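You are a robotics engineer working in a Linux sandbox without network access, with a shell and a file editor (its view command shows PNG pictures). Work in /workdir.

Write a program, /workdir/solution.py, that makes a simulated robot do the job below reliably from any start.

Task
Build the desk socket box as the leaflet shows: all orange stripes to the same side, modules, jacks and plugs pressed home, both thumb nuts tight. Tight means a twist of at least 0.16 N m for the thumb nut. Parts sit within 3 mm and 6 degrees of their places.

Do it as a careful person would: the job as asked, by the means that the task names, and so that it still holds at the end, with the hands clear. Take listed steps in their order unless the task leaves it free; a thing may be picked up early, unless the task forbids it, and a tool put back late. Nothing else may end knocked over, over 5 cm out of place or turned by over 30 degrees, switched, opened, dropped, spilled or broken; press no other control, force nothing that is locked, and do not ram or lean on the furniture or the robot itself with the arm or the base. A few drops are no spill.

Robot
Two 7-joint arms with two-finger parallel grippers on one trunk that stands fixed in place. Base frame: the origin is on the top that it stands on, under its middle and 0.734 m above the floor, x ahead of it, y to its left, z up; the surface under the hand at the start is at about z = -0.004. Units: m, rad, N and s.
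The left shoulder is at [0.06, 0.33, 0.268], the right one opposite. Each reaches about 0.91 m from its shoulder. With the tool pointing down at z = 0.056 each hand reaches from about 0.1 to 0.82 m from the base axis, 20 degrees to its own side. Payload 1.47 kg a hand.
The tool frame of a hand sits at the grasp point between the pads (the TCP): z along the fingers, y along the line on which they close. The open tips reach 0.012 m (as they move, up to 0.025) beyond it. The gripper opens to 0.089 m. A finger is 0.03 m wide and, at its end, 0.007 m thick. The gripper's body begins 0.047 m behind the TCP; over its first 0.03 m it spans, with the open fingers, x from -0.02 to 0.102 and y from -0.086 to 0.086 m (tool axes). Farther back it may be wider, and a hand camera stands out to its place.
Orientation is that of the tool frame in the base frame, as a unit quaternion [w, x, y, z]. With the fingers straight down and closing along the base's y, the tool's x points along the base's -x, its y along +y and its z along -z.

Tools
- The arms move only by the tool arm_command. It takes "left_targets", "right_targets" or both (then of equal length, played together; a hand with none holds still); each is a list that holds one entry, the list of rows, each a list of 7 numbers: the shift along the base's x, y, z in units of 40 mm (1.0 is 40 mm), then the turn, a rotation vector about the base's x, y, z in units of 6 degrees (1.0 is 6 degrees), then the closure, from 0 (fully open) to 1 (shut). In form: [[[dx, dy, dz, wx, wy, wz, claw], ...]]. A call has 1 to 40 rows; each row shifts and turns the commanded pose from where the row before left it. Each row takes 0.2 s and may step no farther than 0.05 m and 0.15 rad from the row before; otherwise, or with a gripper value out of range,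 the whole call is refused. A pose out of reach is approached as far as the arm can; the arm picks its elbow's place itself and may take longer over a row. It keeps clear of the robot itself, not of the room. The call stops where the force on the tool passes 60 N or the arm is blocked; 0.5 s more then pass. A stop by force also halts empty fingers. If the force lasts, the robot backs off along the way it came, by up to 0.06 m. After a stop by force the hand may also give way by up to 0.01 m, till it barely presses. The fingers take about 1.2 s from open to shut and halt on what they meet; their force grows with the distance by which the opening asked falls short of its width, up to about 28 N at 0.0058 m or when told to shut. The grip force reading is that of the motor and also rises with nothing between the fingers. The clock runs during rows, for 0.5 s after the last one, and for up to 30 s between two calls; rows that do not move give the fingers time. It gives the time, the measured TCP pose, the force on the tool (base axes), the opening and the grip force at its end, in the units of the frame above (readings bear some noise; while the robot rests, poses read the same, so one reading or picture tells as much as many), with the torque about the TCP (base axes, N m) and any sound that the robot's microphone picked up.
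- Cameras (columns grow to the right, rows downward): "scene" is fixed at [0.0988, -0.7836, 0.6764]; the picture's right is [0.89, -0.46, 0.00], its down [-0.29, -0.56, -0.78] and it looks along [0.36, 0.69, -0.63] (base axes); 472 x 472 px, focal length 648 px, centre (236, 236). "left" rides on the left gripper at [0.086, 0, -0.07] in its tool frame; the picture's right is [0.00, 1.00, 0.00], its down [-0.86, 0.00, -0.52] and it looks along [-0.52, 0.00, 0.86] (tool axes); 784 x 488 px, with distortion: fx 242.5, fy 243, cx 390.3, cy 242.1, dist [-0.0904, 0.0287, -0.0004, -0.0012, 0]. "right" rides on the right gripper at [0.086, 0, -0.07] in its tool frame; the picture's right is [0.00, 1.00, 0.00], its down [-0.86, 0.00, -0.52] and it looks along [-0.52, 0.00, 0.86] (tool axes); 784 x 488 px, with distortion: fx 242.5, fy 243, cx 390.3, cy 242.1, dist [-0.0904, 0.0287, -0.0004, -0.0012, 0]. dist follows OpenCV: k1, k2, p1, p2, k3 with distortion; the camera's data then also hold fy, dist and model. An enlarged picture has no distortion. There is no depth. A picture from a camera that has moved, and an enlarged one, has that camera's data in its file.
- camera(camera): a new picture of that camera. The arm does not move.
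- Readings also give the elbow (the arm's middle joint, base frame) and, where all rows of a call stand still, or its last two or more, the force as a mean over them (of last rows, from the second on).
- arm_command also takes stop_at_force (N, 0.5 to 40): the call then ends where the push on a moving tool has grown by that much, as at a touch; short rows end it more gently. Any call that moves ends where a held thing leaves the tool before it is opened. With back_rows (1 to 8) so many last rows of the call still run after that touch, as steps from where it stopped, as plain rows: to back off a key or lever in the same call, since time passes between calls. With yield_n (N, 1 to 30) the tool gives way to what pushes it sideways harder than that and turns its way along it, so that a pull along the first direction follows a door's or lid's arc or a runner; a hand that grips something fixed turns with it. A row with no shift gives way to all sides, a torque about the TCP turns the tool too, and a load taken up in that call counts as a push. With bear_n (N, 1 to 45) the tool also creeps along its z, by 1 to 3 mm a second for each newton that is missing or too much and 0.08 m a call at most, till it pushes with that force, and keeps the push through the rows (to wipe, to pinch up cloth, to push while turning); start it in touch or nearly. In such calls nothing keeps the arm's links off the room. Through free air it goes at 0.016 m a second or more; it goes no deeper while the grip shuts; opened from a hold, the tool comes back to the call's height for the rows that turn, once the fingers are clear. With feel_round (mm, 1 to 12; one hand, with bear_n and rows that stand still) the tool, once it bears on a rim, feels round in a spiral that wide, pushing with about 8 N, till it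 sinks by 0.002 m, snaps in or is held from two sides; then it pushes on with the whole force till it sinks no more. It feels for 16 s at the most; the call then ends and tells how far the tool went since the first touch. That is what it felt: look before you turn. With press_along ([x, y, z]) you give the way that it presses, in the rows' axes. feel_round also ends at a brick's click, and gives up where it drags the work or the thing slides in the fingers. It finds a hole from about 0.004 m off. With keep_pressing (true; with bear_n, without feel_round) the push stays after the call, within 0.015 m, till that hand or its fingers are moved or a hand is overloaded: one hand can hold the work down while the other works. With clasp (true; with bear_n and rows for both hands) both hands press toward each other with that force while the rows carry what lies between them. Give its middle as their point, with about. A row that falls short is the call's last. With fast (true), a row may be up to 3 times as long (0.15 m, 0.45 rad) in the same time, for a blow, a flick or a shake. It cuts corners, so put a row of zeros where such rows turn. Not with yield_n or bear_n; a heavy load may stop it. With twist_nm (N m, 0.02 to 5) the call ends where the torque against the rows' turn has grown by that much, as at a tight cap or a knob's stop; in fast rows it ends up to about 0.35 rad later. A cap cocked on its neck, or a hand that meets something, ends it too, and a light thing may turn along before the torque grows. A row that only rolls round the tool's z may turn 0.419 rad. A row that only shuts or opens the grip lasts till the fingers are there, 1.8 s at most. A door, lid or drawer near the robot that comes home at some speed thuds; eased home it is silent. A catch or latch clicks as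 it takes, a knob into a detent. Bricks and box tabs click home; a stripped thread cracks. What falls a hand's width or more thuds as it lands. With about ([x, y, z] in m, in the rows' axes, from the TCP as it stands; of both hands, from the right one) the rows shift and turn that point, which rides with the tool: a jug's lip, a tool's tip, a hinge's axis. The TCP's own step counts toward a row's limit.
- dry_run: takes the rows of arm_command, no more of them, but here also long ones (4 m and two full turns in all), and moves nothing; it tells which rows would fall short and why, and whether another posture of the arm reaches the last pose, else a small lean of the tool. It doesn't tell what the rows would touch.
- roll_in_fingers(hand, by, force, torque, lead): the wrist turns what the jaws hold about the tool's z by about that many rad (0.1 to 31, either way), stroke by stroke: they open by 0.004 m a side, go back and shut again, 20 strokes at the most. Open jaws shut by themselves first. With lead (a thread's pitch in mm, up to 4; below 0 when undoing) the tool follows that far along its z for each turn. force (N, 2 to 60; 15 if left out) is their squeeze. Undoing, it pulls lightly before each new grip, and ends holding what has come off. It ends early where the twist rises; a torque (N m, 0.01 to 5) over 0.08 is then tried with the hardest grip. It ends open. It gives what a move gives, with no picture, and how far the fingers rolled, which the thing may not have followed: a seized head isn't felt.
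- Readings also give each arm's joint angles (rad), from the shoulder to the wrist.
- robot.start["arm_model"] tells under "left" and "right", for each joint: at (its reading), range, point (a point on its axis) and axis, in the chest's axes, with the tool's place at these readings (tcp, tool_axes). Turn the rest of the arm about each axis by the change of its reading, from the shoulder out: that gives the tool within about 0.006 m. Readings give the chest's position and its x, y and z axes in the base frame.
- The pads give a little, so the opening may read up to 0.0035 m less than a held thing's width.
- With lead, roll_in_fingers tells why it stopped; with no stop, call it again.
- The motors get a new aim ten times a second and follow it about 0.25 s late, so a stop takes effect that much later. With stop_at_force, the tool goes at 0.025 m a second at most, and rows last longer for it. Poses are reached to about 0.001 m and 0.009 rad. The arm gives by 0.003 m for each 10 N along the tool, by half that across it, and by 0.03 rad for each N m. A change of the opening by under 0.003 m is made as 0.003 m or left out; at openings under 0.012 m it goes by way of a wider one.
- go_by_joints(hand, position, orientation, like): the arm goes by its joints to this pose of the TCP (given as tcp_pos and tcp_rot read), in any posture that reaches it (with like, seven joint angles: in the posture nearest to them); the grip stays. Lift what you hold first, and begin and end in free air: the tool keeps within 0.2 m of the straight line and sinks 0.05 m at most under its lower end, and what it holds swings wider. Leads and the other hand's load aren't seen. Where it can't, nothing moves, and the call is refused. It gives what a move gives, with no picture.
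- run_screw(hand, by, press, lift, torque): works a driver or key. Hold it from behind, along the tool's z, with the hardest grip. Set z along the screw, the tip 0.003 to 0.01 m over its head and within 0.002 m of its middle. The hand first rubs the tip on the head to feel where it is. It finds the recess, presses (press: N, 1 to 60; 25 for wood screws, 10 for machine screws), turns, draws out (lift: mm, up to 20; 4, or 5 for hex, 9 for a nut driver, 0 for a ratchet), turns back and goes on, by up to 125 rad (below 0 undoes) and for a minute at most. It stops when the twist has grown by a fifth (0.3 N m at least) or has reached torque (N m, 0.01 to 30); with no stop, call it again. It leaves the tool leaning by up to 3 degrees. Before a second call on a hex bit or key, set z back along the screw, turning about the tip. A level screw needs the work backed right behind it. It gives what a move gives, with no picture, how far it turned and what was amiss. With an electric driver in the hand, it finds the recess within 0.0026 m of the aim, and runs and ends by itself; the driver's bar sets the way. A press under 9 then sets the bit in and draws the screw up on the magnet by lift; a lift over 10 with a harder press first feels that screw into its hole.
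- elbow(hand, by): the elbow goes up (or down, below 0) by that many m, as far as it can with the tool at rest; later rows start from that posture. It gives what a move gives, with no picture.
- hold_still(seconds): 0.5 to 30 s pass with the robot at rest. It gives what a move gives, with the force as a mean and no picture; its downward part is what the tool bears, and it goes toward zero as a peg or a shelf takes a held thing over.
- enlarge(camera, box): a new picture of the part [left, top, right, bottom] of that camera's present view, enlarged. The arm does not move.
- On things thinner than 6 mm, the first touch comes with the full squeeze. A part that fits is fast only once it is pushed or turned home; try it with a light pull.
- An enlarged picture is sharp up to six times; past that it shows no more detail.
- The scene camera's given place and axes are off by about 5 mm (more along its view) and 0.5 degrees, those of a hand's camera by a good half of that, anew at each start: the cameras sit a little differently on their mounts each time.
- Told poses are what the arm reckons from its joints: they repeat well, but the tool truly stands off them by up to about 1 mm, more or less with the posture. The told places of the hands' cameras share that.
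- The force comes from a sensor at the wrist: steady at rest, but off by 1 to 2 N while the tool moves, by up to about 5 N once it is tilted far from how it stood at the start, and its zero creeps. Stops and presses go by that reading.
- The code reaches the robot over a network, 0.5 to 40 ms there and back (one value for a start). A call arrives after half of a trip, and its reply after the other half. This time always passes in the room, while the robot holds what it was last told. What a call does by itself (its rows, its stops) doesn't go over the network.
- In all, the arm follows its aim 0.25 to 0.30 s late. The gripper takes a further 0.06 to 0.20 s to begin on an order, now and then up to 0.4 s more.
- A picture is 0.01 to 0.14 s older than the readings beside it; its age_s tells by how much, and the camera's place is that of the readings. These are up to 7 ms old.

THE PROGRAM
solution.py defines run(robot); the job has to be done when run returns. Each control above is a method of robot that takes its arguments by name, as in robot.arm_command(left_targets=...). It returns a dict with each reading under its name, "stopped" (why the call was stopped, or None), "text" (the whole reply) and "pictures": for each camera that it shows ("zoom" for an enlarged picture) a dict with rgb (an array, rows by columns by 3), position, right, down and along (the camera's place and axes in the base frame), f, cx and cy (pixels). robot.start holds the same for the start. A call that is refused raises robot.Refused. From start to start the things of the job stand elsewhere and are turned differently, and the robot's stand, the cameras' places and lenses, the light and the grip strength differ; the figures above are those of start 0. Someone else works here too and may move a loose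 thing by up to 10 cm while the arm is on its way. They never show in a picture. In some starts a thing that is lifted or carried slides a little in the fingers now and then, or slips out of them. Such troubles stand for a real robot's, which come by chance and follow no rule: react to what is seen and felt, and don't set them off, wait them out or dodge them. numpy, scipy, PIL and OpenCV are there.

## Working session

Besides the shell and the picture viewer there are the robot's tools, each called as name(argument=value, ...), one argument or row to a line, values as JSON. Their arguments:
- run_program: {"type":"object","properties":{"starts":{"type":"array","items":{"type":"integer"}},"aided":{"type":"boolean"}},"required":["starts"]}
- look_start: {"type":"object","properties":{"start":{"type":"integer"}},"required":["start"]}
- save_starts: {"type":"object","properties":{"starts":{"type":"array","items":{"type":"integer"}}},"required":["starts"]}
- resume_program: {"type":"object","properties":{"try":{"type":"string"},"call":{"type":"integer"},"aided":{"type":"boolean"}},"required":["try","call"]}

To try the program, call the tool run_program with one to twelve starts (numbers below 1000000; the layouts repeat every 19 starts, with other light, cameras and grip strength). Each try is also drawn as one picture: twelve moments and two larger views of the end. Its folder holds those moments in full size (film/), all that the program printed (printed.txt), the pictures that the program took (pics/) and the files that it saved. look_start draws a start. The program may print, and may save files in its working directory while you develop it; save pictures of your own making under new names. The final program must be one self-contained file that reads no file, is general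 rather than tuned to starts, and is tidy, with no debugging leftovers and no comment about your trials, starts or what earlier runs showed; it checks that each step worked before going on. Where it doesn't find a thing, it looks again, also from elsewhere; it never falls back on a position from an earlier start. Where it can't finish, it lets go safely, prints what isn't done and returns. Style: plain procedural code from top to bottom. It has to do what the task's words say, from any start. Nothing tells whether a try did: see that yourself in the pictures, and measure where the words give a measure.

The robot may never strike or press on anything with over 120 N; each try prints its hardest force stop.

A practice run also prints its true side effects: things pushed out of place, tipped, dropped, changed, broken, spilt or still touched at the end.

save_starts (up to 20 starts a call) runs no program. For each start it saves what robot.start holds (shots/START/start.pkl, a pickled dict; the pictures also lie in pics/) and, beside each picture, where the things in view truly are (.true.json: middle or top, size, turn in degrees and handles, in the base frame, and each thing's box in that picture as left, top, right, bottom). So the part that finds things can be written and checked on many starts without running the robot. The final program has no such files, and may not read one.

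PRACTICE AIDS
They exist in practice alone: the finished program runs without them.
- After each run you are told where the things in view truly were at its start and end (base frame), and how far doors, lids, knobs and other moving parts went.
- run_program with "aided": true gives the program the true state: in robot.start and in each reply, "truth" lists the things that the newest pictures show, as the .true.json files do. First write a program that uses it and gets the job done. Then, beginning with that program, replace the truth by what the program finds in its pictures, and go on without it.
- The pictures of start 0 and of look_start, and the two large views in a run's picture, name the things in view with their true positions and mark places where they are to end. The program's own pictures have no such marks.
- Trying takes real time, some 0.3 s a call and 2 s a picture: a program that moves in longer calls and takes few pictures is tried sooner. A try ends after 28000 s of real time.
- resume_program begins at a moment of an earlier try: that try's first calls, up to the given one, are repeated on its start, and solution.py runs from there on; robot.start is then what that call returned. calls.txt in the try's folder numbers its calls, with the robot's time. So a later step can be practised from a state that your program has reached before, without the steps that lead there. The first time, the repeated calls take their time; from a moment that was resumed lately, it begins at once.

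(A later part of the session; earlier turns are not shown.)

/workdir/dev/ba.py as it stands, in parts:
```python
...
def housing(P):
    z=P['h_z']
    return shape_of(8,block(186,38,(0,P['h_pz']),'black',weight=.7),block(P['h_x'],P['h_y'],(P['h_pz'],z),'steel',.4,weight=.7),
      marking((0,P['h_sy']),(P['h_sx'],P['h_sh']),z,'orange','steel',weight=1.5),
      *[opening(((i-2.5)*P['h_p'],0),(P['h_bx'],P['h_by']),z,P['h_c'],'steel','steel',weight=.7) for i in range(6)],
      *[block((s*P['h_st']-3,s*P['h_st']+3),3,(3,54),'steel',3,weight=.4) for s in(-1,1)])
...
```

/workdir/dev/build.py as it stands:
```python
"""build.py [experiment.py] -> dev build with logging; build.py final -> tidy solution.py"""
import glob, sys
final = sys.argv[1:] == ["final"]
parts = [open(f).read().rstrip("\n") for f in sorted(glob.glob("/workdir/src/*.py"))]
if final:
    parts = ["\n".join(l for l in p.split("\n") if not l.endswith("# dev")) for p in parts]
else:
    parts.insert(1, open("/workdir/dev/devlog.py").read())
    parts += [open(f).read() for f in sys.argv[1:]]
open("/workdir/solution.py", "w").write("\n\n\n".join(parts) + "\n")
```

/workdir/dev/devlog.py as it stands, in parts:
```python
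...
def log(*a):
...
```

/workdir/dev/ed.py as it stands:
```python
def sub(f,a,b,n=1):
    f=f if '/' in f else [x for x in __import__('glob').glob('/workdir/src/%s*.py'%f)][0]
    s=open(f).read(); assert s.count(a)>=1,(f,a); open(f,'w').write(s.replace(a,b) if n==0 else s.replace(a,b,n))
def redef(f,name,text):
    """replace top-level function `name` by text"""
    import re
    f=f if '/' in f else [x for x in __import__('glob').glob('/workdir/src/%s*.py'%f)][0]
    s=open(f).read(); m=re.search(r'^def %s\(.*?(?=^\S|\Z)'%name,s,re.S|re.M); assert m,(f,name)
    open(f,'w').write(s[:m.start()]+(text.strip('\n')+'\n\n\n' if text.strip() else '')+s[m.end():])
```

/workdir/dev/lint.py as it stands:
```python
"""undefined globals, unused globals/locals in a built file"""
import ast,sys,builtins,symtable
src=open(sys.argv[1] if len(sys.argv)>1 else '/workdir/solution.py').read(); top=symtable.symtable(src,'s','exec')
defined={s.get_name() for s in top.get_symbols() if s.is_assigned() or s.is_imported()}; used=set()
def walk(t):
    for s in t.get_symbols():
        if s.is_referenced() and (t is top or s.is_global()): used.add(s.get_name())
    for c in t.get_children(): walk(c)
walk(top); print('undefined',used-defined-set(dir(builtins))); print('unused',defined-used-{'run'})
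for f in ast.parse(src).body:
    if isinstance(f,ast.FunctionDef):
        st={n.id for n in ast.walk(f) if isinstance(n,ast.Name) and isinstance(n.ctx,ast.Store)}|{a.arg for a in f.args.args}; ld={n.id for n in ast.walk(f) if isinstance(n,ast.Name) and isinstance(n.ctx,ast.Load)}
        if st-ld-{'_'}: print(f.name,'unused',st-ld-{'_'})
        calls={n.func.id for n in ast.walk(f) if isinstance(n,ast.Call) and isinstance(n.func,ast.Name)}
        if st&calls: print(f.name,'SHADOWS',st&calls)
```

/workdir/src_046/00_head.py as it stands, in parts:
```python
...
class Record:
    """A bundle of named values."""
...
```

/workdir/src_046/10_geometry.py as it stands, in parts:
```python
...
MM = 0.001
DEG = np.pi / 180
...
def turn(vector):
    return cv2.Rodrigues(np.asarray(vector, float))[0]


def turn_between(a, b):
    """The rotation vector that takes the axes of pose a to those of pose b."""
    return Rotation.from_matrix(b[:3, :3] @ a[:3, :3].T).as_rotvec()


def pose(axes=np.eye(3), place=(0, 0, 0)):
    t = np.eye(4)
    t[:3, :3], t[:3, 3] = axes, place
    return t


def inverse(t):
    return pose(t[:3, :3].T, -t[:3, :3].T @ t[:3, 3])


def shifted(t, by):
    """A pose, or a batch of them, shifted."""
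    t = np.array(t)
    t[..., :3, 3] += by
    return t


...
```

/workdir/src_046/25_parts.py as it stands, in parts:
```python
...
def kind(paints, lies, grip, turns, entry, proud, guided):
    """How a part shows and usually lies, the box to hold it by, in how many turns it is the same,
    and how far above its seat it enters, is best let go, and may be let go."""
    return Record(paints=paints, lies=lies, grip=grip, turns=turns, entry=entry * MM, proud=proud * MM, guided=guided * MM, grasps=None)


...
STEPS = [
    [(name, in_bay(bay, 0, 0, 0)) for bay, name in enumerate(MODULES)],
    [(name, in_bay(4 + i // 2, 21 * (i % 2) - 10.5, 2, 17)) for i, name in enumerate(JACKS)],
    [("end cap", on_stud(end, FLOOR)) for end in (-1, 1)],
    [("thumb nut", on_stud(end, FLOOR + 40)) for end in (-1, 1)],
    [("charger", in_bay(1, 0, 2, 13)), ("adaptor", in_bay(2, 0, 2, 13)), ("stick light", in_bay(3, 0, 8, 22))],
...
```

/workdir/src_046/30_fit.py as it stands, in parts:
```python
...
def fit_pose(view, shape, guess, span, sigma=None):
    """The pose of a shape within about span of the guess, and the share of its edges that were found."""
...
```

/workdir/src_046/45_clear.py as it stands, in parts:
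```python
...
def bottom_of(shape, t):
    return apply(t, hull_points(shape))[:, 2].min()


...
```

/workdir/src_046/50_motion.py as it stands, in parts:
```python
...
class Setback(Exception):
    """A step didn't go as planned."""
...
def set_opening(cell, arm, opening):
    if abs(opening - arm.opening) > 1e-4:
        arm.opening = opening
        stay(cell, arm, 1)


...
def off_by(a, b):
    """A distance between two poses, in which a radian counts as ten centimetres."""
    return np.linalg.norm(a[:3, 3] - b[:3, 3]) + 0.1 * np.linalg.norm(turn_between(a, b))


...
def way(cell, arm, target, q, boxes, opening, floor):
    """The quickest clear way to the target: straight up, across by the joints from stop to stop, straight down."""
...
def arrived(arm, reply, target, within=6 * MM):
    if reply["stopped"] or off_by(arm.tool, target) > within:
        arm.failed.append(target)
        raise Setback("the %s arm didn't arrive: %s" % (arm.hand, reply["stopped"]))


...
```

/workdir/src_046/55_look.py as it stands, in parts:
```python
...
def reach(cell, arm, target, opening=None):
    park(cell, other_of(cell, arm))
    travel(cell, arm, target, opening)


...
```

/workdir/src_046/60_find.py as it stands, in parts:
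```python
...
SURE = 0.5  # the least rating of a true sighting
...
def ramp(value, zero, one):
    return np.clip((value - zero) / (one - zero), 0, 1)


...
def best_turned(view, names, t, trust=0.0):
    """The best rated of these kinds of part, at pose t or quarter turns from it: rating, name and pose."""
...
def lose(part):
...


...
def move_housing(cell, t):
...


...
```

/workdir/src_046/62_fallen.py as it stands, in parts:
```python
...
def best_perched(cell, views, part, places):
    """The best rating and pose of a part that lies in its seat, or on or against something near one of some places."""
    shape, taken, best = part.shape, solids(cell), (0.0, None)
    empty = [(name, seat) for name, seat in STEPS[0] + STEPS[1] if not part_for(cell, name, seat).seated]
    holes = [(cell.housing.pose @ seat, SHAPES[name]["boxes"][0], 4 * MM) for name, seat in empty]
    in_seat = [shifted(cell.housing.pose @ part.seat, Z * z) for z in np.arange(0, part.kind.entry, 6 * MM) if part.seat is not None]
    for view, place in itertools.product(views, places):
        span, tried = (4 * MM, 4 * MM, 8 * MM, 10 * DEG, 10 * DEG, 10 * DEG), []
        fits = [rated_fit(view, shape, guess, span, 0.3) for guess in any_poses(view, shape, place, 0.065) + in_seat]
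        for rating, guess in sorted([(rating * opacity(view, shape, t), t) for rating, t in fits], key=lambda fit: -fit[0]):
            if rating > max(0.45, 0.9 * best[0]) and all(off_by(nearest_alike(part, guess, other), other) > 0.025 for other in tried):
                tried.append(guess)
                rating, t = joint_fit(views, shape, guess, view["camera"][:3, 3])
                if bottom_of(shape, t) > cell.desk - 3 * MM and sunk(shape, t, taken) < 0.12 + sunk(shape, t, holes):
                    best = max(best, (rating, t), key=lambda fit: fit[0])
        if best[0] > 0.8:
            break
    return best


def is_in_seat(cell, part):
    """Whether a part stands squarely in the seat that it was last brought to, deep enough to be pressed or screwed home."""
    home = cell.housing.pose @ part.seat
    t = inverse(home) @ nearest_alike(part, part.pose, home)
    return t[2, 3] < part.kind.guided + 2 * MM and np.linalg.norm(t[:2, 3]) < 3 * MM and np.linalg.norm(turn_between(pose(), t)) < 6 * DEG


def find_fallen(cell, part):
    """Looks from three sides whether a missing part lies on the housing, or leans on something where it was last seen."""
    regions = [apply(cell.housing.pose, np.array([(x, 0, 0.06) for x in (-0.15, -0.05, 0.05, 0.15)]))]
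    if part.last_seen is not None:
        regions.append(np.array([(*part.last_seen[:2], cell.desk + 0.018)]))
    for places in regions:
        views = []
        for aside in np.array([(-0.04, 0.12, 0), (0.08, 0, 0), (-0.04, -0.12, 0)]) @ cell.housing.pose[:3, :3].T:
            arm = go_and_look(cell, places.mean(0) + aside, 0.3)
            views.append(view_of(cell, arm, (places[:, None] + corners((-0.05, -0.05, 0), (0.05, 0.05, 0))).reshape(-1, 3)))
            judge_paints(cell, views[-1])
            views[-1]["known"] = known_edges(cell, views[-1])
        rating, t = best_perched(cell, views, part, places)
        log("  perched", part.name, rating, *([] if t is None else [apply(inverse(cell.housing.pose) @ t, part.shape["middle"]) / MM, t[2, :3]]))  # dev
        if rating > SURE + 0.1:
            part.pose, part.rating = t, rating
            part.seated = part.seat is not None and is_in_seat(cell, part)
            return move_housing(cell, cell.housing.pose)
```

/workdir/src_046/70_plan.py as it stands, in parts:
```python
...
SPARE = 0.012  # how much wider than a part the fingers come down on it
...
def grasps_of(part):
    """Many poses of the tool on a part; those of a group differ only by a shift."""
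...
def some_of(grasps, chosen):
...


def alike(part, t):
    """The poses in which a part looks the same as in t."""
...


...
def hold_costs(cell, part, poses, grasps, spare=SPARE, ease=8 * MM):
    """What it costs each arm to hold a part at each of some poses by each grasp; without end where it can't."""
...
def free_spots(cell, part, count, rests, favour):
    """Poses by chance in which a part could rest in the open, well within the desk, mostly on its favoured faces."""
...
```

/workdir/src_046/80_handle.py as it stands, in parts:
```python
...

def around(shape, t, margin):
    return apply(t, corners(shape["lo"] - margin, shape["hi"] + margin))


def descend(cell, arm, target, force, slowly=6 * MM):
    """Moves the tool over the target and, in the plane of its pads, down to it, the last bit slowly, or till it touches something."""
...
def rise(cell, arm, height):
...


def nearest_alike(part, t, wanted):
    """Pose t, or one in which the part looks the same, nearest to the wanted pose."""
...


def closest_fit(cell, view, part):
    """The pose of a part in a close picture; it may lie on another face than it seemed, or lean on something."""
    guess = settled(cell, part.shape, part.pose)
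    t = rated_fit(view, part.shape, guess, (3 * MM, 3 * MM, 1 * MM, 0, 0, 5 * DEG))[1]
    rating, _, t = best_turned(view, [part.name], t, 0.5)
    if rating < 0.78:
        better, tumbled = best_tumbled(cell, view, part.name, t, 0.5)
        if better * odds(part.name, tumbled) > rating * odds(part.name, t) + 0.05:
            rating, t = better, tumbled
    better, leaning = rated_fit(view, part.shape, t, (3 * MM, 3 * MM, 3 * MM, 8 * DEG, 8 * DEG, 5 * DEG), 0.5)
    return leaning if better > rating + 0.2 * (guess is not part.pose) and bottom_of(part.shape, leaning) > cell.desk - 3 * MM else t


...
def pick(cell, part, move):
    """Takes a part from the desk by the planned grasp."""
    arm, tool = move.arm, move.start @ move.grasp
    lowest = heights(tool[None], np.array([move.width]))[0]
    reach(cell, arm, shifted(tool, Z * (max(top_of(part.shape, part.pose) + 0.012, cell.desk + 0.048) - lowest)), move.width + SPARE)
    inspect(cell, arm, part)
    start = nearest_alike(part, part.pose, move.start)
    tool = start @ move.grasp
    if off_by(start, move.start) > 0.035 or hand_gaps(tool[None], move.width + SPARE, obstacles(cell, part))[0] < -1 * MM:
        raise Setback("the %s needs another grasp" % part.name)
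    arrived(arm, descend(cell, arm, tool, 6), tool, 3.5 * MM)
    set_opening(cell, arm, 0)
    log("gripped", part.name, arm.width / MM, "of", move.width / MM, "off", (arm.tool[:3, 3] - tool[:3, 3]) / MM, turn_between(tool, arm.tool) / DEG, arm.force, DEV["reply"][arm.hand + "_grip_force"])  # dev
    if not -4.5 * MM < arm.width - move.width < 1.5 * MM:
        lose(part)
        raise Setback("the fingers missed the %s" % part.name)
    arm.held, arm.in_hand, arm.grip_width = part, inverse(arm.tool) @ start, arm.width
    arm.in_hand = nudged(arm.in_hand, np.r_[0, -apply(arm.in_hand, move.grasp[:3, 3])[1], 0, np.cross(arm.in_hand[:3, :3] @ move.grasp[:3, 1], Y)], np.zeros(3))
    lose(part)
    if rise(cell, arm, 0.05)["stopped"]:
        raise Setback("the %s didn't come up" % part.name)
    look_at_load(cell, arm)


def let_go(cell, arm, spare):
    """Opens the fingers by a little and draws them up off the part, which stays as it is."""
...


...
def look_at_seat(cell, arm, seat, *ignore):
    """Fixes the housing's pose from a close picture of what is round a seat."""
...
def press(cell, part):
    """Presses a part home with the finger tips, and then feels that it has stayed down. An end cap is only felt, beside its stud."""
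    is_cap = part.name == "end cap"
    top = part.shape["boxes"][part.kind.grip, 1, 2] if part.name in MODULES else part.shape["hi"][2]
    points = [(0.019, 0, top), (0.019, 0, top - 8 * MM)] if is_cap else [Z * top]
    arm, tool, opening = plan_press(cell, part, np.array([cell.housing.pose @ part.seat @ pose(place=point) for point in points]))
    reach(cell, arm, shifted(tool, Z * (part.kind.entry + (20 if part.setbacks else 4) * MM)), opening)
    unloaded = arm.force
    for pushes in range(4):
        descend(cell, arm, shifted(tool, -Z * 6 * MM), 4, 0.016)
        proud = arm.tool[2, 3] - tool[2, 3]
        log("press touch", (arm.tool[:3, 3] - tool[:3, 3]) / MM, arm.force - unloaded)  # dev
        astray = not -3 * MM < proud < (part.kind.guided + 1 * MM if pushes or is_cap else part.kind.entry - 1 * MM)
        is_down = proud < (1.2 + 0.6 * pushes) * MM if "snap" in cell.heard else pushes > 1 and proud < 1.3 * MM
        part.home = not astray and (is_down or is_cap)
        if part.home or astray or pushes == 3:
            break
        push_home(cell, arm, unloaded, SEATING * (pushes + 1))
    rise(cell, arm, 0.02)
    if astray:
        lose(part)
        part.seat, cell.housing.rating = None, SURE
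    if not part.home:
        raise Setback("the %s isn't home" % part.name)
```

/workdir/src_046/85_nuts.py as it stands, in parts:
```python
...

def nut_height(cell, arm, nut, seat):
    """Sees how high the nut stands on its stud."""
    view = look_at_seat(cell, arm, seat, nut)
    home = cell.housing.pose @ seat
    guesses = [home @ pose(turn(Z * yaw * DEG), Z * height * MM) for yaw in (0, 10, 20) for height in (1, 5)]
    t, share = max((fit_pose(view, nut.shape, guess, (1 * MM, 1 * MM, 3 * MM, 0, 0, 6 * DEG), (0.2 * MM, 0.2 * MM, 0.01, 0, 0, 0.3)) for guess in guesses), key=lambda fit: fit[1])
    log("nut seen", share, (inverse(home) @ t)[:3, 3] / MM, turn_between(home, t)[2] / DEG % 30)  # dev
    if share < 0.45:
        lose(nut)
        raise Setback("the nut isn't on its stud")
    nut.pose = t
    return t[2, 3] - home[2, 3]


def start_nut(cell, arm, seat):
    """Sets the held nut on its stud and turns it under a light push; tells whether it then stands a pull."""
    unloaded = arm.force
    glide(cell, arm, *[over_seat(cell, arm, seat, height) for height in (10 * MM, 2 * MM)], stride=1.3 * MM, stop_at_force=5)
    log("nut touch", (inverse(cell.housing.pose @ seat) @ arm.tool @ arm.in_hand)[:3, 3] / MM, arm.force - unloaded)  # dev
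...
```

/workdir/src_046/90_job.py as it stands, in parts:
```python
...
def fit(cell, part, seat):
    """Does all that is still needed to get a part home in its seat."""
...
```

```bash
cd /workdir; dev/T 037_start64 742 753 170 | tail -8; cat > /tmp/e1.py <<'EOF'
exec(open('/workdir/dev/ed.py').read())
redef('85','nut_height','''def nut_height(cell, arm, nut, seat):
    """Sees how high the nut stands on its stud. Where the housing was seen a little off, the nut shows where the stud is."""
    view = look_at_seat(cell, arm, seat, nut)
    home = cell.housing.pose @ seat
    guesses = [home @ pose(turn(Z * yaw * DEG), Z * height * MM) for yaw in (0, 10, 20) for height in (1, 5)]
    for span, play in ((1 * MM, 0.2 * MM), (5 * MM, 2 * MM)):
        t, share = max((fit_pose(view, nut.shape, guess, (span, span, 3 * MM, 0, 0, 6 * DEG), (play, play, 0.01, 0, 0, 0.3)) for guess in guesses),
                       key=lambda fit: fit[1])
        log("nut seen", share, (inverse(home) @ t)[:3, 3] / MM, turn_between(home, t)[2] / DEG % 30)  # dev
        if share > 0.6:
            break
    if share < 0.45:
        lose(nut)
        raise Setback("the nut isn't on its stud")
    move_housing(cell, shifted(cell.housing.pose, (t - home)[:3, 3] * (1, 1, 0)))
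    nut.pose = t
    return t[2, 3] - home[2, 3]
''')
redef('62','is_in_seat','''def is_in_seat(cell, part, seat):
    """Whether a part stands squarely in a seat, deep enough to be pressed or screwed home; a nut may be turned any way."""
    home = cell.housing.pose @ seat
    t = inverse(home) @ nearest_alike(part, part.pose, home)
    askew = turn_between(pose(), t) * (1, 1, part.name != "thumb nut")
    return t[2, 3] < part.kind.guided + 2 * MM and np.linalg.norm(t[:2, 3]) < 3 * MM and np.linalg.norm(askew) < 6 * DEG


def likely_seats(part):
    """The seats that a missing part may be in: the one that it was last brought to or, for a nut, either stud."""
    if part.name == "thumb nut":
        return [seat for step in STEPS for name, seat in step if name == part.name]
    return [] if part.seat is None else [part.seat]
''')
sub('62','''            part.seated = part.seat is not None and is_in_seat(cell, part)
''','''            for seat in likely_seats(part):
                if is_in_seat(cell, part, seat):
                    part.seated, part.seat = True, seat
''')
sub('62','''in_seat = [shifted(cell.housing.pose @ part.seat, Z * z) for z in np.arange(0, part.kind.entry, 6 * MM) if part.seat is not None]''',
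'''in_seat = [shifted(cell.housing.pose @ seat, Z * z) for seat in likely_seats(part) for z in np.arange(0, part.kind.entry, 6 * MM)]''')
sub('80','''    rating, _, t = best_turned(view, [part.name], t, 0.5)
    if rating < 0.78:''','''    rating, _, t = best_turned(view, [part.name], t, 0.5)
    rating *= ramp(bottom_of(part.shape, t) - cell.desk, -5 * MM, -2 * MM)
    log("closest", rating, (bottom_of(part.shape, t) - cell.desk) / MM)  # dev
    if rating < 0.78:''')
sub('80','''    arrived(arm, descend(cell, arm, tool, 6), tool, 3.5 * MM)
''','''    unloaded = arm.force
    arrived(arm, descend(cell, arm, tool, 6), tool, 3.5 * MM)
''')
sub('80','''    if rise(cell, arm, 0.05)["stopped"]:
        raise Setback("the %s didn't come up" % part.name)
''','''    if rise(cell, arm, 0.05)["stopped"] or unloaded[2] - arm.force[2] > HEAVY:
        descend(cell, arm, tool, 10)
        let_go(cell, arm, SPARE)
        lose(part)
        cell.housing.rating = SURE
        raise Setback("the %s hangs on to something" % part.name)
    log("weight", part.name, unloaded[2] - arm.force[2])  # dev
''')
sub('80','''def around(shape, t, margin):''','''HEAVY = 2.5  # N, far more than any loose part weighs


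def around(shape, t, margin):''')
EOF
python3 /tmp/e1.py; grep -n "def ramp" -A3 src/10_geometry.py; sed -n 250,345p src/60_find.py; sed -n 362,384p src/60_find.py
```

```text
745.4 pressed [0.8 0.5 -1.2] [-0.1 3.6 23.7] 0.0 [-2.93 5.75 -18.] 6.45
746.8 pressed [0.9 0.8 -1.7] [1.6 3.8 29.2] 0.0 [-4.17 7.86 -22.5] 8.89
748.1 pressed [0.8 1.1 -2.2] [1.2 3.1 34.6] 0.0 [-4.65 9.78 -27.] 10.83
749.5 pressed [0.8 1.3 -2.7] [-0.4 5. 41.6] 0.0 [-5.24 11.04 -31.5] 12.22
750.4 >> heard: snap | stopped in row 2: the force on the tool passed its limit at 82 N (the readings are from after the stop)
750.4 pressed [-0.3 1.9 -5.2] [-0.4 1.2 2.9] 0.0 [-0. 0. -0.] 0.0
752.1 >> stopped in row 2 TOUCH
752.1 press touch [-0.61 1.87 0.48] [-0.6 1.2 1.8]

def find_parts(cell, view):
    """Checks the loose parts that should be in the view, and puts a name to whatever else lies there."""
    loose, seen, doubtful = [part for part in cell.parts if not part.seated and part is not view["arm"].held], [], []
    for part in loose:
        guesses = [settled(cell, part.shape, part.pose)] if part.pose is not None else []
        if part.name == "stick light" and not guesses and cell.stand.pose is not None:
            guesses = [cell.stand.pose @ pose(place=(x, 0, cell.desk + IN_STAND - cell.stand.pose[2, 3])) for x in (-0.07, 0.07)]
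        for guess in guesses:
            screen_off(cell, view, part)
            if in_sight(view, part.shape, guess)[0] > 0.7:
                rating, t = rated_fit(view, part.shape, guess, (5 * MM, 5 * MM, 0, 0, 0, 8 * DEG), 0.4 * (len(guesses) == 1))
                log("  check", part.name, rating)  # dev
                if rating > SURE:
                    part.pose, part.rating = t, rating
                    seen.append(part)
                elif len(guesses) == 1:
                    doubtful += [(part, guess)] * bool(rating > 0.6 * SURE)
                    lose(part)
    for paint in ("blue", "white", "red", "green", "purple", "yellow", "orange", "black"):
        screen_off(cell, view)
        for pixel in spots_of(cell, view, open_desk(cell, view), paint):
            screen_off(cell, view)
            waiting = [part for part in loose if paint in KINDS[part.name].paints and part not in seen]
            if waiting and unscreened(view, onto_level(view, pixel[None], cell.desk + 3 * MM))[0]:
                rating, name, t = identify(cell, view, pixel, paint)
                log("  blob", paint, pixel, name, rating)  # dev
                part = min((part for part in waiting if part.name == name), key=lambda part: part.rating, default=None)
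                if part and rating > np.clip(part.rating, SURE, 0.7):
                    part.pose, part.rating = t, rating
                    seen.append(part)
    for part, guess in doubtful:
        if part.pose is None and sunk(part.shape, guess, solids(cell, cell.stand)) < 0.1:
            part.pose = guess


def take_in(cell, view):
    """Learns what it can from a picture of the desk."""
    judge_paints(cell, view)
    if any(part.name == "stick light" and part.pose is None and part is not view["arm"].held for part in cell.parts):
        cell.stand.rating = min(cell.stand.rating, SURE)
    for thing in (cell.housing, cell.stand):
        if thing.rating < 0.6:
            find_long(cell, view, thing)
            if thing is cell.housing and thing.pose is not None:
                cell.desk = thing.pose[2, 3]
    if cell.housing.rating == 1:
        find_parts(cell, view)


def find_leaflet(cell):
    """Looks ahead from well back, where the leaflet can't be in the way, till two pictures agree on its place."""
    leaflet, found = new_thing("leaflet", 0), []
    for y in (-0.05, 0.1, -0.2, 0.2, -0.3, 0.0):
        arm = go_and_look(cell, np.array([0.52, found[-1][1, 3] if leaflet.rating else y, 0.05]), 0.48)
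        view = view_of(cell, arm, corners((0.42, -0.6, 0), (0.6, 0.6, 0.1)))
        judge_paints(cell, view)
        leaflet.rating = 0.0
        find_long(cell, view, leaflet)
        take_in(cell, view)
        if leaflet.rating and any(off_by(t, leaflet.pose) < 0.02 for t in found):
            cell.leaflet.pose = leaflet.pose
            return
        found += [leaflet.pose] * bool(leaflet.rating)
    raise Setback("can't find the leaflet")


def search(cell, wanted, looks):
    """Looks over the desk, where they most likely are, till the wanted things are found."""
    spots = grid((0.04, -0.75, 0), (0.72, 0.75, 0), 0.03) + Z * (cell.desk + 0.015)
    usual = np.exp(-(((spots[:, :2] - (0.34, -0.05)) / (0.3, 0.55)) ** 2).sum(1))
    apart = np.linalg.norm(spots[:, None] - spots, axis=2)
    unseen = np.ones(len(spots))
    for _ in range(looks):
        missing = [thing for thing in wanted if thing.pose is None]
        if not missing:
            return
        chance = usual + sum(20 * np.exp(-((spots - thing.last_seen) ** 2).sum(1) / 0.1 ** 2) for thing in missing if thing.last_seen is not None)
        chance *= room_at(spots, obstacles(cell, *cell.parts)) > 0.01
        best = np.argmax(np.exp(-(apart / 0.15) ** 4) @ (chance * unseen))
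        unseen[apart[best] < 0.15] *= 0.5
        log("search", [thing.name for thing in missing], spots[best])  # dev
        try:
            arm = go_and_look(cell, spots[best], 0.36)
        except Setback:
            continue
        view = view_of(cell, arm, spots[apart[best] < 0.2])
        take_in(cell, view)
        screen_off(cell, view, *cell.parts)
        for step in corners((-0.02, -0.02, 0), (0.02, 0.02, 0))[::2]:
            unseen[unscreened(view, spots + step)] *= 0.55


def seated_parts(cell):
    return [part for part in cell.parts if part.seated]

def measure_housing(cell):
    """Fixes the housing's pose, and with it the desk's height, once two pictures of all of it agree."""
    housing, before = cell.housing, None
    span, sigma = (8 * MM, 8 * MM, 3 * MM, 0, 0, 2 * DEG), (0.02, 0.02, 0.01, 0.003, 0.003, 0.1)
    for _ in range(4):
        arm = go_and_look(cell, apply(housing.pose, Z * 0.04), 0.3)
        view = view_of(cell, arm, apply(housing.pose, hull_points(housing.shape) * (1.3, 1, 1)))
        screen_off(cell, view, housing)
        shape = assembly(cell)
        guesses = [housing.pose @ pose(turn(Z * yaw * DEG), X * 0.012 * i) for i in range(-10, 11) for yaw in (-6, 0, 6)]
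        t, share = max((fit_pose(view, shape, guess, span, sigma) for guess in guesses), key=lambda fit: fit[1])
        log("housing", t[:3, 3] / MM, turn_between(np.eye(4), t) / DEG, share)  # dev
        if share > 0.6 and before is not None and off_by(t, before) < 4 * MM:
            move_housing(cell, line(t, before, 3)[1])
            cell.desk, housing.rating = housing.pose[2, 3], 1.0
            return take_in(cell, view)
        if share > 0.5:
            before = t
            move_housing(cell, t)
    lose(housing)
    raise Setback("the housing isn't where it seemed to be")
```

```bash
cd /workdir; cat > /tmp/e2.py <<'EOF'
exec(open('/workdir/dev/ed.py').read())
sub('60','''        t, share = max((fit_pose(view, shape, guess, span, sigma) for guess in guesses), key=lambda fit: fit[1])
        log("housing"''','''        t, share = max((fit_pose(view, shape, guess, span, sigma) for guess in guesses), key=lambda fit: fit[1] - min(off_by(fit[0], housing.pose), 0.05))
        log("housing"''')
EOF
python3 /tmp/e2.py
cp dev/e_run.py dev/e_flip.py; cat >> dev/e_flip.py <<'EOF'
real_do_step, real_fetch, FLIPPED = do_step, fetch, set()
def do_step(cell, step):
    return real_do_step(cell, step) if step[0][0] in ("end cap", "thumb nut") else True
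def fetch(cell, part, seat):
    if part.name == "thumb nut" and len(FLIPPED) < 2 and part.pose[2, 2] > 0.9 and id(part) not in FLIPPED:
        grasps, starts = grasps_of(part), alike(part, part.pose)
        here = hold_costs(cell, part, starts, grasps) + grasps.flaws
        ok = np.isfinite(here).any((0, 1)); grasps = some_of(grasps, ok); here = here[..., ok]
        order = np.argsort(here.min((0, 1))); few = order[np.unique(grasps.groups[order], return_index=True)[1]]
        grasps, here = some_of(grasps, few), here[..., few]
        rests = [pose(turn(Y * tilt * DEG), Z * 0.06) for tilt in (112, 120, 128)]
        spots = free_spots(cell, part, 300, rests, np.ones(3))
        there = hold_costs(cell, part, spots, grasps) + 8 * spots[:, 2, 2, None, None]
        total = here.min(0) + there.min(0)
        side, g = np.unravel_index(np.argmin(total), total.shape)
        FLIPPED.add(id(part)); log("flip", total[side, g])
        if np.isfinite(total[side, g]):
            arm, spot = cell.arms[side], spots[np.argmin(there[:, side, g])]
            pick(cell, part, Record(arm=arm, start=starts[np.argmin(here[:, side, g])], grasp=grasps.poses[g], width=grasps.widths[g]))
            reach(cell, arm, spot @ inverse(arm.in_hand))
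            arm.held, part.last_seen = None, arm.tool[:3, 3] * (1, 1, 0)
            set_opening(cell, arm, arm.width + 8 * MM); rise(cell, arm, 0.05)
            raise Setback("DROPPED %s" % part.name)
    log("fetch", part.name, "tilt", np.arccos(np.clip(part.pose[2, 2], -1, 1)) / DEG)
    return real_fetch(cell, part, seat)
EOF
python3 dev/build.py dev/e_flip.py; python3 dev/lint.py
```

```text
undefined set()
unused {'on_stud', 'jack_shape'}
```

run_program(
  starts=[136,123,132,141],
  aided=true,
)

```text
start 136: the program ran to its end; ended at 919 s after 428 calls; force stops 0; side effects: none; picture: runs/049_start136/film.png
truly, at the start (base frame, m): socket housing middle [0.325, 0.111, 0.021], turned -103.0 degrees; end cap middle [0.09, -0.016, 0.014], turned -25.0 degrees; end cap middle [0.288, -0.308, 0.014], turned -79.0 degrees; switch module middle [0.357, 0.688, 0.012], turned 175.0 degrees; socket module middle [0.453, 0.357, 0.01], turned 134.0 degrees; charging module middle [0.433, 0.138, 0.01], turned 126.0 degrees; data module middle [0.29, 0.613, 0.01], turned -120.0 degrees; phone module middle [0.227, 0.248, 0.01], turned 132.0 degrees; network jack middle [0.401, 0.431, 0.002], turned -14.0 degrees; network jack middle [0.29, 0.465, 0.002], turned -28.0 degrees; network jack middle [0.428, -0.18, 0.002], turned -179.0 degrees; network jack middle [0.483, 0.202, 0.002], turned 155.0 degrees; tablet charger middle [0.214, -0.254, 0.007], turned -3.0 degrees; power adaptor middle [0.133, -0.168, 0.009], turned -155.0 degrees; stick light middle [0.347, -0.208, 0.033], turned -106.0 degrees; thumb nut middle [0.291, -0.151, 0.001], turned 157.0 degrees
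truly, at the end (base frame, m): socket housing middle [0.326, 0.114, 0.021], turned -104.0 degrees; end cap middle [0.286, -0.047, 0.02], turned -104.0 degrees; end cap middle [0.366, 0.276, 0.02], turned 76.0 degrees; switch module middle [0.357, 0.688, 0.012], turned 175.0 degrees; socket module middle [0.453, 0.357, 0.01], turned 134.0 degrees; charging module middle [0.433, 0.138, 0.01], turned 126.0 degrees; data module middle [0.29, 0.613, 0.01], turned -120.0 degrees; phone module middle [0.227, 0.248, 0.01], turned 132.0 degrees; network jack middle [0.401, 0.431, 0.002], turned -14.0 degrees; network jack middle [0.29, 0.465, 0.002], turned -28.0 degrees; network jack middle [0.428, -0.18, 0.002], turned -179.0 degrees; network jack middle [0.483, 0.202, 0.002], turned 155.0 degrees; tablet charger middle [0.214, -0.254, 0.007], turned -3.0 degrees; power adaptor middle [0.133, -0.168, 0.009], turned -155.0 degrees; stick light middle [0.347, -0.208, 0.033], turned -106.0 degrees; thumb nut middle [0.364, 0.268, 0.047], turned 141.0 degrees
At the end cap: can't find the end cap
At the end cap: can't find the end cap
At the end cap: found no clear way for the right arm
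At the end cap: found no clear way for the right arm
At the end cap: the end cap needs another grasp
At the thumb nut: DROPPED thumb nut
At the thumb nut: DROPPED thumb nut
At the thumb nut: the other thumb nut is nearer
At the thumb nut: the thumb nut needs another grasp
Not done: switch module, white socket module, red socket module, charging module, data module, phone module, yellow jack, green jack, purple jack, red jack, charger, adaptor, stick light

start 123: the program ran to its end; ended at 920 s after 483 calls; force stops 0; side effects: none; picture: runs/049_start123/film.png
truly, at the start (base frame, m): socket housing middle [0.279, -0.079, 0.02], turned -89.0 degrees; end cap middle [0.237, -0.359, 0.013], turned -140.0 degrees; end cap middle [0.278, -0.549, 0.013], turned -165.0 degrees; switch module middle [0.413, 0.166, 0.01], turned 99.0 degrees; socket module middle [0.331, 0.191, 0.009], turned 152.0 degrees; socket module middle [0.429, 0.063, 0.009], turned 7.0 degrees; charging module middle [0.442, 0.272, 0.009], turned 20.0 degrees; data module middle [0.293, 0.319, 0.009], turned -82.0 degrees; phone module middle [0.186, 0.116, 0.009], turned -154.0 degrees; network jack middle [0.152, -0.113, 0.001], turned 166.0 degrees; network jack middle [0.416, 0.342, 0.001], turned 119.0 degrees; network jack middle [0.519, -0.359, 0.001], turned -73.0 degrees; network jack middle [0.36, 0.033, 0.001], turned -21.0 degrees; tablet charger middle [0.089, -0.124, 0.006], turned 25.0 degrees; power adaptor middle [0.381, -0.066, 0.008], turned -139.0 degrees; stick light middle [0.403, -0.433, 0.031], turned -99.0 degrees
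truly, at the end (base frame, m): socket housing middle [0.299, -0.079, 0.02], turned -83.0 degrees; end cap middle [0.32, -0.244, 0.019], turned -83.0 degrees; switch module middle [0.413, 0.166, 0.01], turned 99.0 degrees; socket module middle [0.331, 0.191, 0.009], turned 152.0 degrees; socket module middle [0.429, 0.063, 0.009], turned 7.0 degrees; charging module middle [0.442, 0.272, 0.009], turned 20.0 degrees; data module middle [0.293, 0.319, 0.009], turned -82.0 degrees; phone module middle [0.186, 0.116, 0.009], turned -154.0 degrees; network jack middle [0.152, -0.113, 0.001], turned 166.0 degrees; network jack middle [0.416, 0.342, 0.001], turned 119.0 degrees; network jack middle [0.519, -0.359, 0.001], turned -73.0 degrees; network jack middle [0.36, 0.033, 0.001], turned -21.0 degrees; tablet charger middle [0.089, -0.124, 0.006], turned 25.0 degrees; power adaptor middle [0.381, -0.066, 0.008], turned -139.0 degrees; stick light middle [0.403, -0.433, 0.031], turned -99.0 degrees; thumb nut middle [0.278, 0.078, 0.046], turned 47.0 degrees
At the thumb nut: DROPPED thumb nut
At the thumb nut: DROPPED thumb nut
At the thumb nut: the thumb nut needs another grasp
At the thumb nut: the right arm didn't arrive: None
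At the thumb nut: the right arm didn't arrive: None
At the thumb nut: the right arm didn't arrive: None
At the thumb nut: the right arm didn't arrive: None
At the thumb nut: the right arm didn't arrive: None
At the thumb nut: the other thumb nut is nearer
At the thumb nut: found no way to carry the thumb nut
At the thumb nut: the thumb nut isn't where it was
At the thumb nut: the thumb nut needs another grasp
At the thumb nut: the right arm didn't arrive: stopped in row 17 (right hand): the force on the tool changed by as much as was asked; the commanded pose now lies on the row's line, as far along as the tool got
Not done: switch module, white socket module, red socket module, charging module, data module, phone module, yellow jack, green jack, purple jack, red jack, charger, adaptor, stick light

start 132: the program ran to its end; ended at 707 s after 374 calls; force stops 0; side effects: none; picture: runs/049_start132/film.png
truly, at the start (base frame, m): socket housing middle [0.357, -0.16, 0.022], turned -87.0 degrees; end cap middle [0.265, -0.466, 0.015], turned -25.0 degrees; end cap middle [0.258, -0.242, 0.015], turned -68.0 degrees; switch module middle [0.344, 0.243, 0.012], turned 17.0 degrees; socket module middle [0.479, -0.101, 0.011], turned 62.0 degrees; socket module middle [0.301, 0.157, 0.011], turned -76.0 degrees; charging module middle [0.243, 0.242, 0.011], turned 165.0 degrees; data module middle [0.436, 0.407, 0.011], turned 58.0 degrees; phone module middle [0.138, 0.078, 0.011], turned -168.0 degrees; network jack middle [0.462, 0.1, 0.003], turned 110.0 degrees; network jack middle [0.48, 0.214, 0.003], turned 87.0 degrees; network jack middle [0.466, -0.002, 0.003], turned 171.0 degrees; network jack middle [0.225, -0.107,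 0.003], turned -150.0 degrees; tablet charger middle [0.662, -0.398, 0.008], turned -133.0 degrees; power adaptor middle [0.454, -0.161, 0.01], turned 14.0 degrees; stick light middle [0.501, -0.466, 0.033], turned -83.0 degrees
truly, at the end (base frame, m): socket housing middle [0.356, -0.162, 0.022], turned -87.0 degrees; end cap middle [0.365, -0.329, 0.021], turned -87.0 degrees; end cap middle [0.349, 0.004, 0.021], turned 93.0 degrees; switch module middle [0.344, 0.243, 0.012], turned 17.0 degrees; socket module middle [0.479, -0.101, 0.011], turned 62.0 degrees; socket module middle [0.301, 0.157, 0.011], turned -76.0 degrees; charging module middle [0.243, 0.242, 0.011], turned 165.0 degrees; data module middle [0.436, 0.407, 0.011], turned 58.0 degrees; phone module middle [0.138, 0.078, 0.011], turned -168.0 degrees; network jack middle [0.462, 0.1, 0.003], turned 110.0 degrees; network jack middle [0.48, 0.214, 0.003], turned 87.0 degrees; network jack middle [0.466, -0.002, 0.003], turned 171.0 degrees; network jack middle [0.225, -0.107, 0.003], turned -150.0 degrees; tablet charger middle [0.662, -0.398, 0.008], turned -133.0 degrees; power adaptor middle [0.454, -0.161, 0.01], turned 14.0 degrees; stick light middle [0.501, -0.466, 0.033], turned -83.0 degrees
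At the thumb nut: DROPPED thumb nut
At the thumb nut: DROPPED thumb nut
At the thumb nut: the other thumb nut is nearer
Not done: switch module, white socket module, red socket module, charging module, data module, phone module, yellow jack, green jack, purple jack, red jack, charger, adaptor, stick light

start 141: the program ran to its end; ended at 768 s after 409 calls; force stops 0; side effects: none; picture: runs/049_start141/film.png
truly, at the start (base frame, m): socket housing middle [0.305, -0.117, 0.025], turned -79.0 degrees; end cap middle [0.237, -0.334, 0.018], turned 51.0 degrees; end cap middle [0.642, -0.427, 0.018], turned 9.0 degrees; switch module middle [0.238, 0.125, 0.015], turned -78.0 degrees; socket module middle [0.463, 0.16, 0.014], turned -100.0 degrees; socket module middle [0.185, 0.235, 0.014], turned 28.0 degrees; charging module middle [0.457, 0.306, 0.014], turned -62.0 degrees; data module middle [0.347, 0.348, 0.014], turned -148.0 degrees; phone module middle [0.134, 0.05, 0.014], turned 7.0 degrees; network jack middle [0.415, -0.013, 0.006], turned 133.0 degrees; network jack middle [0.343, 0.102, 0.006], turned -54.0 degrees; network jack middle [0.315, 0.201, 0.006], turned 0.0 degrees; network jack middle [0.402, -0.215, 0.006], turned 144.0 degrees; tablet charger middle [0.339, -0.43, 0.011], turned 175.0 degrees; power adaptor middle [0.403, -0.567, 0.013], turned 80.0 degrees; stick light middle [0.493, -0.488, 0.036], turned -80.0 degrees
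truly, at the end (base frame, m): socket housing middle [0.305, -0.117, 0.025], turned -79.0 degrees; end cap middle [0.273, 0.047, 0.024], turned 101.0 degrees; end cap middle [0.337, -0.28, 0.024], turned -79.0 degrees; switch module middle [0.238, 0.125, 0.015], turned -78.0 degrees; socket module middle [0.463, 0.16, 0.014], turned -100.0 degrees; socket module middle [0.185, 0.235, 0.014], turned 28.0 degrees; charging module middle [0.457, 0.306, 0.014], turned -62.0 degrees; data module middle [0.347, 0.348, 0.014], turned -148.0 degrees; phone module middle [0.134, 0.05, 0.014], turned 7.0 degrees; network jack middle [0.415, -0.013, 0.006], turned 133.0 degrees; network jack middle [0.343, 0.102, 0.006], turned -54.0 degrees; network jack middle [0.315, 0.201, 0.006], turned 0.0 degrees; network jack middle [0.402, -0.215, 0.006], turned 144.0 degrees; tablet charger middle [0.339, -0.43, 0.011], turned 175.0 degrees; power adaptor middle [0.403, -0.567, 0.013], turned 80.0 degrees; stick light middle [0.493, -0.488, 0.036], turned -80.0 degrees
At the end cap: the end cap slipped out of the fingers
At the end cap: found no way to carry the end cap
At the end cap: the end cap isn't where it was
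At the thumb nut: DROPPED thumb nut
At the thumb nut: the right arm didn't arrive: None
At the thumb nut: the right arm didn't arrive: None
Not done: switch module, white socket module, red socket module, charging module, data module, phone module, yellow jack, green jack, purple jack, red jack, charger, adaptor, stick light
```

```bash
cd /workdir; for s in 136 123 132 141; do echo "== $s"; grep -E "fetch thumb|plan thumb|inspect thumb|SETBACK|tightened|put down thumb" runs/049_start$s/log.txt | awk '{if($2=="SETBACK") printf "\n  %s !%s %s %s %s %s| ",$1,$3,$4,$5,$6,$7; else if($2=="plan") printf "plan(%.1f,%s) ",$5,$7; else if($2=="fetch") printf "TILT %d ",$6; else if($2=="put") printf "put "; else if($2=="tightened") printf "TIGHT %s ",$3; else printf "insp %.2f ",$8}'; echo; done; grep -h " weight " runs/049*/log.txt | awk '{print $NF}' | sort -n | tr '\n' ' '; echo; grep -h " closest " runs/049*/log.txt | awk '{printf "%.1f\n",$NF}' | sort -n | tr '\n' ' '
```

```text
== 136

  248.9 !can't find the end cap| 
  341.6 !can't find the end cap| 
  391.9 !found no clear way for| 
  393.0 !found no clear way for| 
  404.2 !the end cap needs another| insp 0.94 
  488.5 !DROPPED thumb nut  | insp 0.78 
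  517.3 !DROPPED thumb nut  | 
  522.2 !the other thumb nut is| TILT 0 plan(3.6,3.565) insp 0.94 TIGHT True TILT 0 plan(7.5,inf) insp 0.90 
  723.7 !the thumb nut needs another| TILT 49 plan(5.7,5.7396) insp 0.81 TIGHT True 
== 123
insp 0.97 
  236.3 !DROPPED thumb nut  | insp 0.80 
  274.6 !DROPPED thumb nut  | TILT 0 plan(7.3,inf) insp 0.45 
  296.2 !the thumb nut needs another| TILT 179 plan(28.5,inf) insp 0.62 
  338.6 !the right arm didn't arrive:| 
  340.7 !the right arm didn't arrive:| 
  343.3 !the right arm didn't arrive:| 
  345.4 !the right arm didn't arrive:| 
  347.6 !the right arm didn't arrive:| put 
  360.1 !the other thumb nut is| TILT 179 plan(0.0,inf) 
  362.8 !found no way to carry| TILT 179 plan(25.6,inf) insp 0.76 put plan(10.5,inf) 
  408.8 !the thumb nut isn't where| TILT 0 plan(7.5,inf) insp 0.89 put plan(2.9,2.8706) insp 0.93 TIGHT True TILT 0 plan(4.3,4.282) insp 0.77 
  619.5 !the thumb nut needs another| TILT 179 plan(25.0,inf) insp 0.71 put plan(12.7,inf) insp 0.64 put plan(6.2,6.2221) insp 0.83 
  703.8 !the right arm didn't arrive:| TILT 48 plan(9.3,12.7919) insp 0.94 put plan(3.8,3.793) insp 0.95 TIGHT True 
== 132
insp 1.00 
  261.8 !DROPPED thumb nut  | insp 0.86 
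  303.3 !DROPPED thumb nut  | 
  307.9 !the other thumb nut is| TILT 0 plan(7.5,inf) insp 0.90 put plan(2.9,2.8706) insp 0.94 TIGHT True TILT 90 plan(9.5,inf) insp 0.82 put plan(4.4,4.4494) insp 0.82 TIGHT True 
== 141

  196.1 !the end cap slipped out| 
  200.0 !found no way to carry| 
  221.5 !the end cap isn't where| insp 1.00 
  317.3 !DROPPED thumb nut  | 
  353.5 !the right arm didn't arrive:| TILT 0 plan(7.7,inf) insp 0.90 put plan(2.9,2.8706) insp 0.92 TIGHT True TILT 0 plan(9.3,inf) 
  571.1 !the right arm didn't arrive:| TILT 0 plan(11.3,inf) insp 0.90 put plan(3.5,3.4938) insp 0.92 TIGHT True 
0.0 0.2 0.3 0.3 0.3 0.4 0.4 0.4 0.4 0.4 0.5 0.5 0.5 0.5 0.5 0.5 0.5 0.6 0.6 0.6 0.6 0.6 0.6 0.7 0.7 0.7 0.7 0.8 0.8 0.8 0.8 0.8 0.9 0.9 0.9 0.9 1.0 1.0 
-1.2 -1.2 -1.2 -1.1 -1.0 -1.0 -0.8 -0.8 -0.6 -0.6 -0.6 -0.6 -0.5 -0.5 -0.5 -0.4 -0.4 -0.4 -0.4 -0.3 -0.2 -0.2 -0.2 -0.1 -0.0 -0.0 0.0 0.0 0.1 0.1 0.2 0.2 0.2 0.2 0.3 0.4 0.4 0.4 0.4 0.6 0.6 0.8 0.9 1.7 
```

```bash
cd /workdir; sed -n 75,191p src/50_motion.py
```

```text
def line(a, b, count):
    """Poses on the straight way from a to b."""
    spin = turn_between(a, b)
    return np.array([pose(turn(spin * s) @ a[:3, :3], a[:3, 3] * (1 - s) + b[:3, 3] * s) for s in np.linspace(0, 1, count)])


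def room_on(arm, tools, q, boxes, opening):
    """The least gap of the arm, the hand and its load at each of some poses."""
    gap = np.minimum(np.min([hand_gaps(tools, w, boxes) for w in {arm.width, opening}], 0), arm_gaps(arm, q, boxes))
    return np.minimum(gap, load_gaps(tools, arm.held.shape, arm.in_hand, boxes)) if arm.held else gap


def keeps_clear(arm, tools, q, boxes, opening):
    """Whether the arm and its load stay off everything on a way; near its ends, as far off as they are there."""
    gap = room_on(arm, tools, q, boxes, opening)
    gone = 0.1 * np.cumsum([0] + [off_by(a, b) for a, b in zip(tools, tools[1:])])
    return (gap >= np.minimum(BERTH, np.minimum(gap[0] + gone, gap[-1] + gone[-1] - gone) - 2 * MM)).all()


def swings_clear(arm, a, b, boxes, opening):
    """Whether the joints can turn evenly from one posture to another, with the tool near the straight line."""
    q = np.linspace(a, b, int(np.abs(b - a).max() / 0.04) + 2)
    tools = tools_at(arm, q)
    stray = tools[:, :3, 3] - np.linspace(tools[0, :3, 3], tools[-1, :3, 3], len(q))
    return np.linalg.norm(stray, axis=1).max() < 0.17 and stray[:, 2].min() > -0.04 and keeps_clear(arm, tools, q, boxes, opening)


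def lifts(arm, t, q, boxes, opening):
    """Poses straight over t that the arm gets to from there, and their joint angles."""
    tools = np.array([shifted(t, Z * height) for height in np.arange(0, 0.34, 0.015)])
    joints, slack = joints_for(arm, tools, q)
    gap = room_on(arm, tools, joints, boxes, opening)
    good = np.logical_and.accumulate((slack > min(0.03, max(slack[0] - 0.01, -0.5))) & (gap > min(0, gap[0] - 2 * MM)))
    return tools[good], joints[good]


def way(cell, arm, target, q, boxes, opening, floor):
    """The quickest clear way to the target: straight up, across by the joints from stop to stop, straight down."""
    places = [arm.shoulder * (1, 1, 0) + turn(Z * -arm.side * bearing) @ (radius, 0, height)
              for bearing in np.arange(-1.2, 1.6, 0.45) for radius in (0.25, 0.34, 0.45) for height in (0.2, 0.37)]
    vias = joints_for(arm, np.array([pose(DOWN, place) for place in places]))[0]
    vias[:, 6] = (arm.q[6] + q[6]) / 2
    ups, downs = lifts(arm, arm.tool, arm.q, boxes, opening), lifts(arm, target, q, boxes, opening)
    stops, joints = (np.concatenate(lists) for lists in zip(ups, (tools_at(arm, vias), vias), downs))
    good = room_on(arm, stops, joints, [floor], opening) > BERTH - 4 * MM
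    good[len(ups[0]):][:len(vias)] = room_on(arm, tools_at(arm, vias), vias, boxes, opening) > BERTH
    times = np.zeros((len(stops) + 2,) * 2)
    times[:-2, :-2] = (1 + np.abs(joints[:, None] - joints).max(2) + 0.2 * cell.dice.random(len(stops))) * good * good[:, None]
    times[-2, :len(ups[0])] = 0.01 + 5 * (ups[0][:, 2, 3] - arm.tool[2, 3])
    times[len(stops) - len(downs[0]):-2, -1] = 0.01 + 5 * (downs[0][:, 2, 3] - target[2, 3])
    checked = set()
    for _ in range(400):
        before, path = dijkstra(times, indices=len(stops), return_predecessors=True)[1], [len(stops) + 1]
        while path[0] >= 0:
            path.insert(0, before[path[0]])
        path = path[2:-1]
        if not path:
            break
        for a, b in zip(path, path[1:]):
            if (a, b) not in checked and not swings_clear(arm, joints[a], joints[b], boxes + [floor], opening):
                times[np.ix_(*[np.nonzero(np.linalg.norm(stops[:, :3, 3] - stops[i, :3, 3], axis=1) < 0.02)[0] for i in (a, b)])] = 0
                break
            checked.add((a, b))
        else:
            return stops[path], joints[path]
    arm.failed.append(target)
    raise Setback("found no clear way for the %s arm" % arm.hand)


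def by_joints(cell, arm, target, q):
    """Goes to a posture by the joints; where the robot refuses that, half the way first, and a short way by rows."""
    quaternion = np.roll(Rotation.from_matrix(target[:3, :3]).as_quat(), 1)
    try:
        reply = note(cell, cell.robot.go_by_joints(hand=arm.hand, position=target[:3, 3].tolist(), orientation=quaternion.tolist(), like=q.tolist()))
    except cell.robot.Refused:
        log("refused", arm.hand, "from", arm.tool[:3, 3], arm.q, "to", target[:3, 3], q, traceback.format_exc().split("\n")[-2])  # dev
        half = (arm.q + q) / 2
        if np.abs(q - arm.q).max() > 0.6:
            by_joints(cell, arm, tools_at(arm, half[None])[0], half)
            if np.abs(q - arm.q).max() < 1.6 * np.abs(q - half).max():
                return by_joints(cell, arm, target, q)
        rows = rows_through(arm.tool, [tools_at(arm, half[None])[0], target], arm.opening, 0.045)
        reply = cell.robot.dry_run(**{arm.hand + "_targets": [rows[:40]]})
        log("by rows", len(rows), reply["text"][-80:])  # dev
        if "would fall short" not in reply["text"]:
            reply = command(cell, arm, rows)
    arrived(arm, reply, target)


def arrived(arm, reply, target, within=6 * MM):
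    if reply["stopped"] or off_by(arm.tool, target) > within:
        arm.failed.append(target)
        raise Setback("the %s arm didn't arrive: %s" % (arm.hand, reply["stopped"]))


def travel(cell, arm, target, opening=None):
    """Takes the tool to a pose in free air, and then sets the opening of empty fingers."""
    q, slack = joints_for(arm, target[None])
    if slack[0] < 0:
        raise Setback("a pose is out of the %s arm's reach" % arm.hand)
    opening = arm.opening if opening is None else opening
    width, other = arm.width if arm.held else opening, other_of(cell, arm)
    boxes, floor = obstacles(cell) + arm_solids(other, other.q) + [desk_top(cell, 0)], desk_top(cell, CLUTTER)
    far = bool(np.linalg.norm(arm.tool[:2, 3] - target[:2, 3]) > 0.03)
    straight = line(arm.tool, target, 16), np.linspace(arm.q, q[0], 16)
    if np.abs(q[0] - arm.q).max() > 0.5 or far and room_on(arm, *straight, [floor], width).min() < 0 or not keeps_clear(arm, *straight, boxes, width):
        stops, joints = way(cell, arm, target, q[0], boxes, width, floor)
        if stops[0][2, 3] > arm.tool[2, 3] + 4 * MM:
            arrived(arm, glide(cell, arm, stops[0]), stops[0])
        for stop, angles in zip(stops[1:], joints[1:]):
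            by_joints(cell, arm, stop, angles)
        log("travel", arm.hand, len(stops), "level", stops[-1][2, 3], "planned", joints[-1], "off", np.abs(arm.q - joints[-1]).max())  # dev
    if off_by(arm.tool, target) > 1 * MM or opening != arm.opening:
        arm.opening = opening
        arrived(arm, glide(cell, arm, target), target)
```

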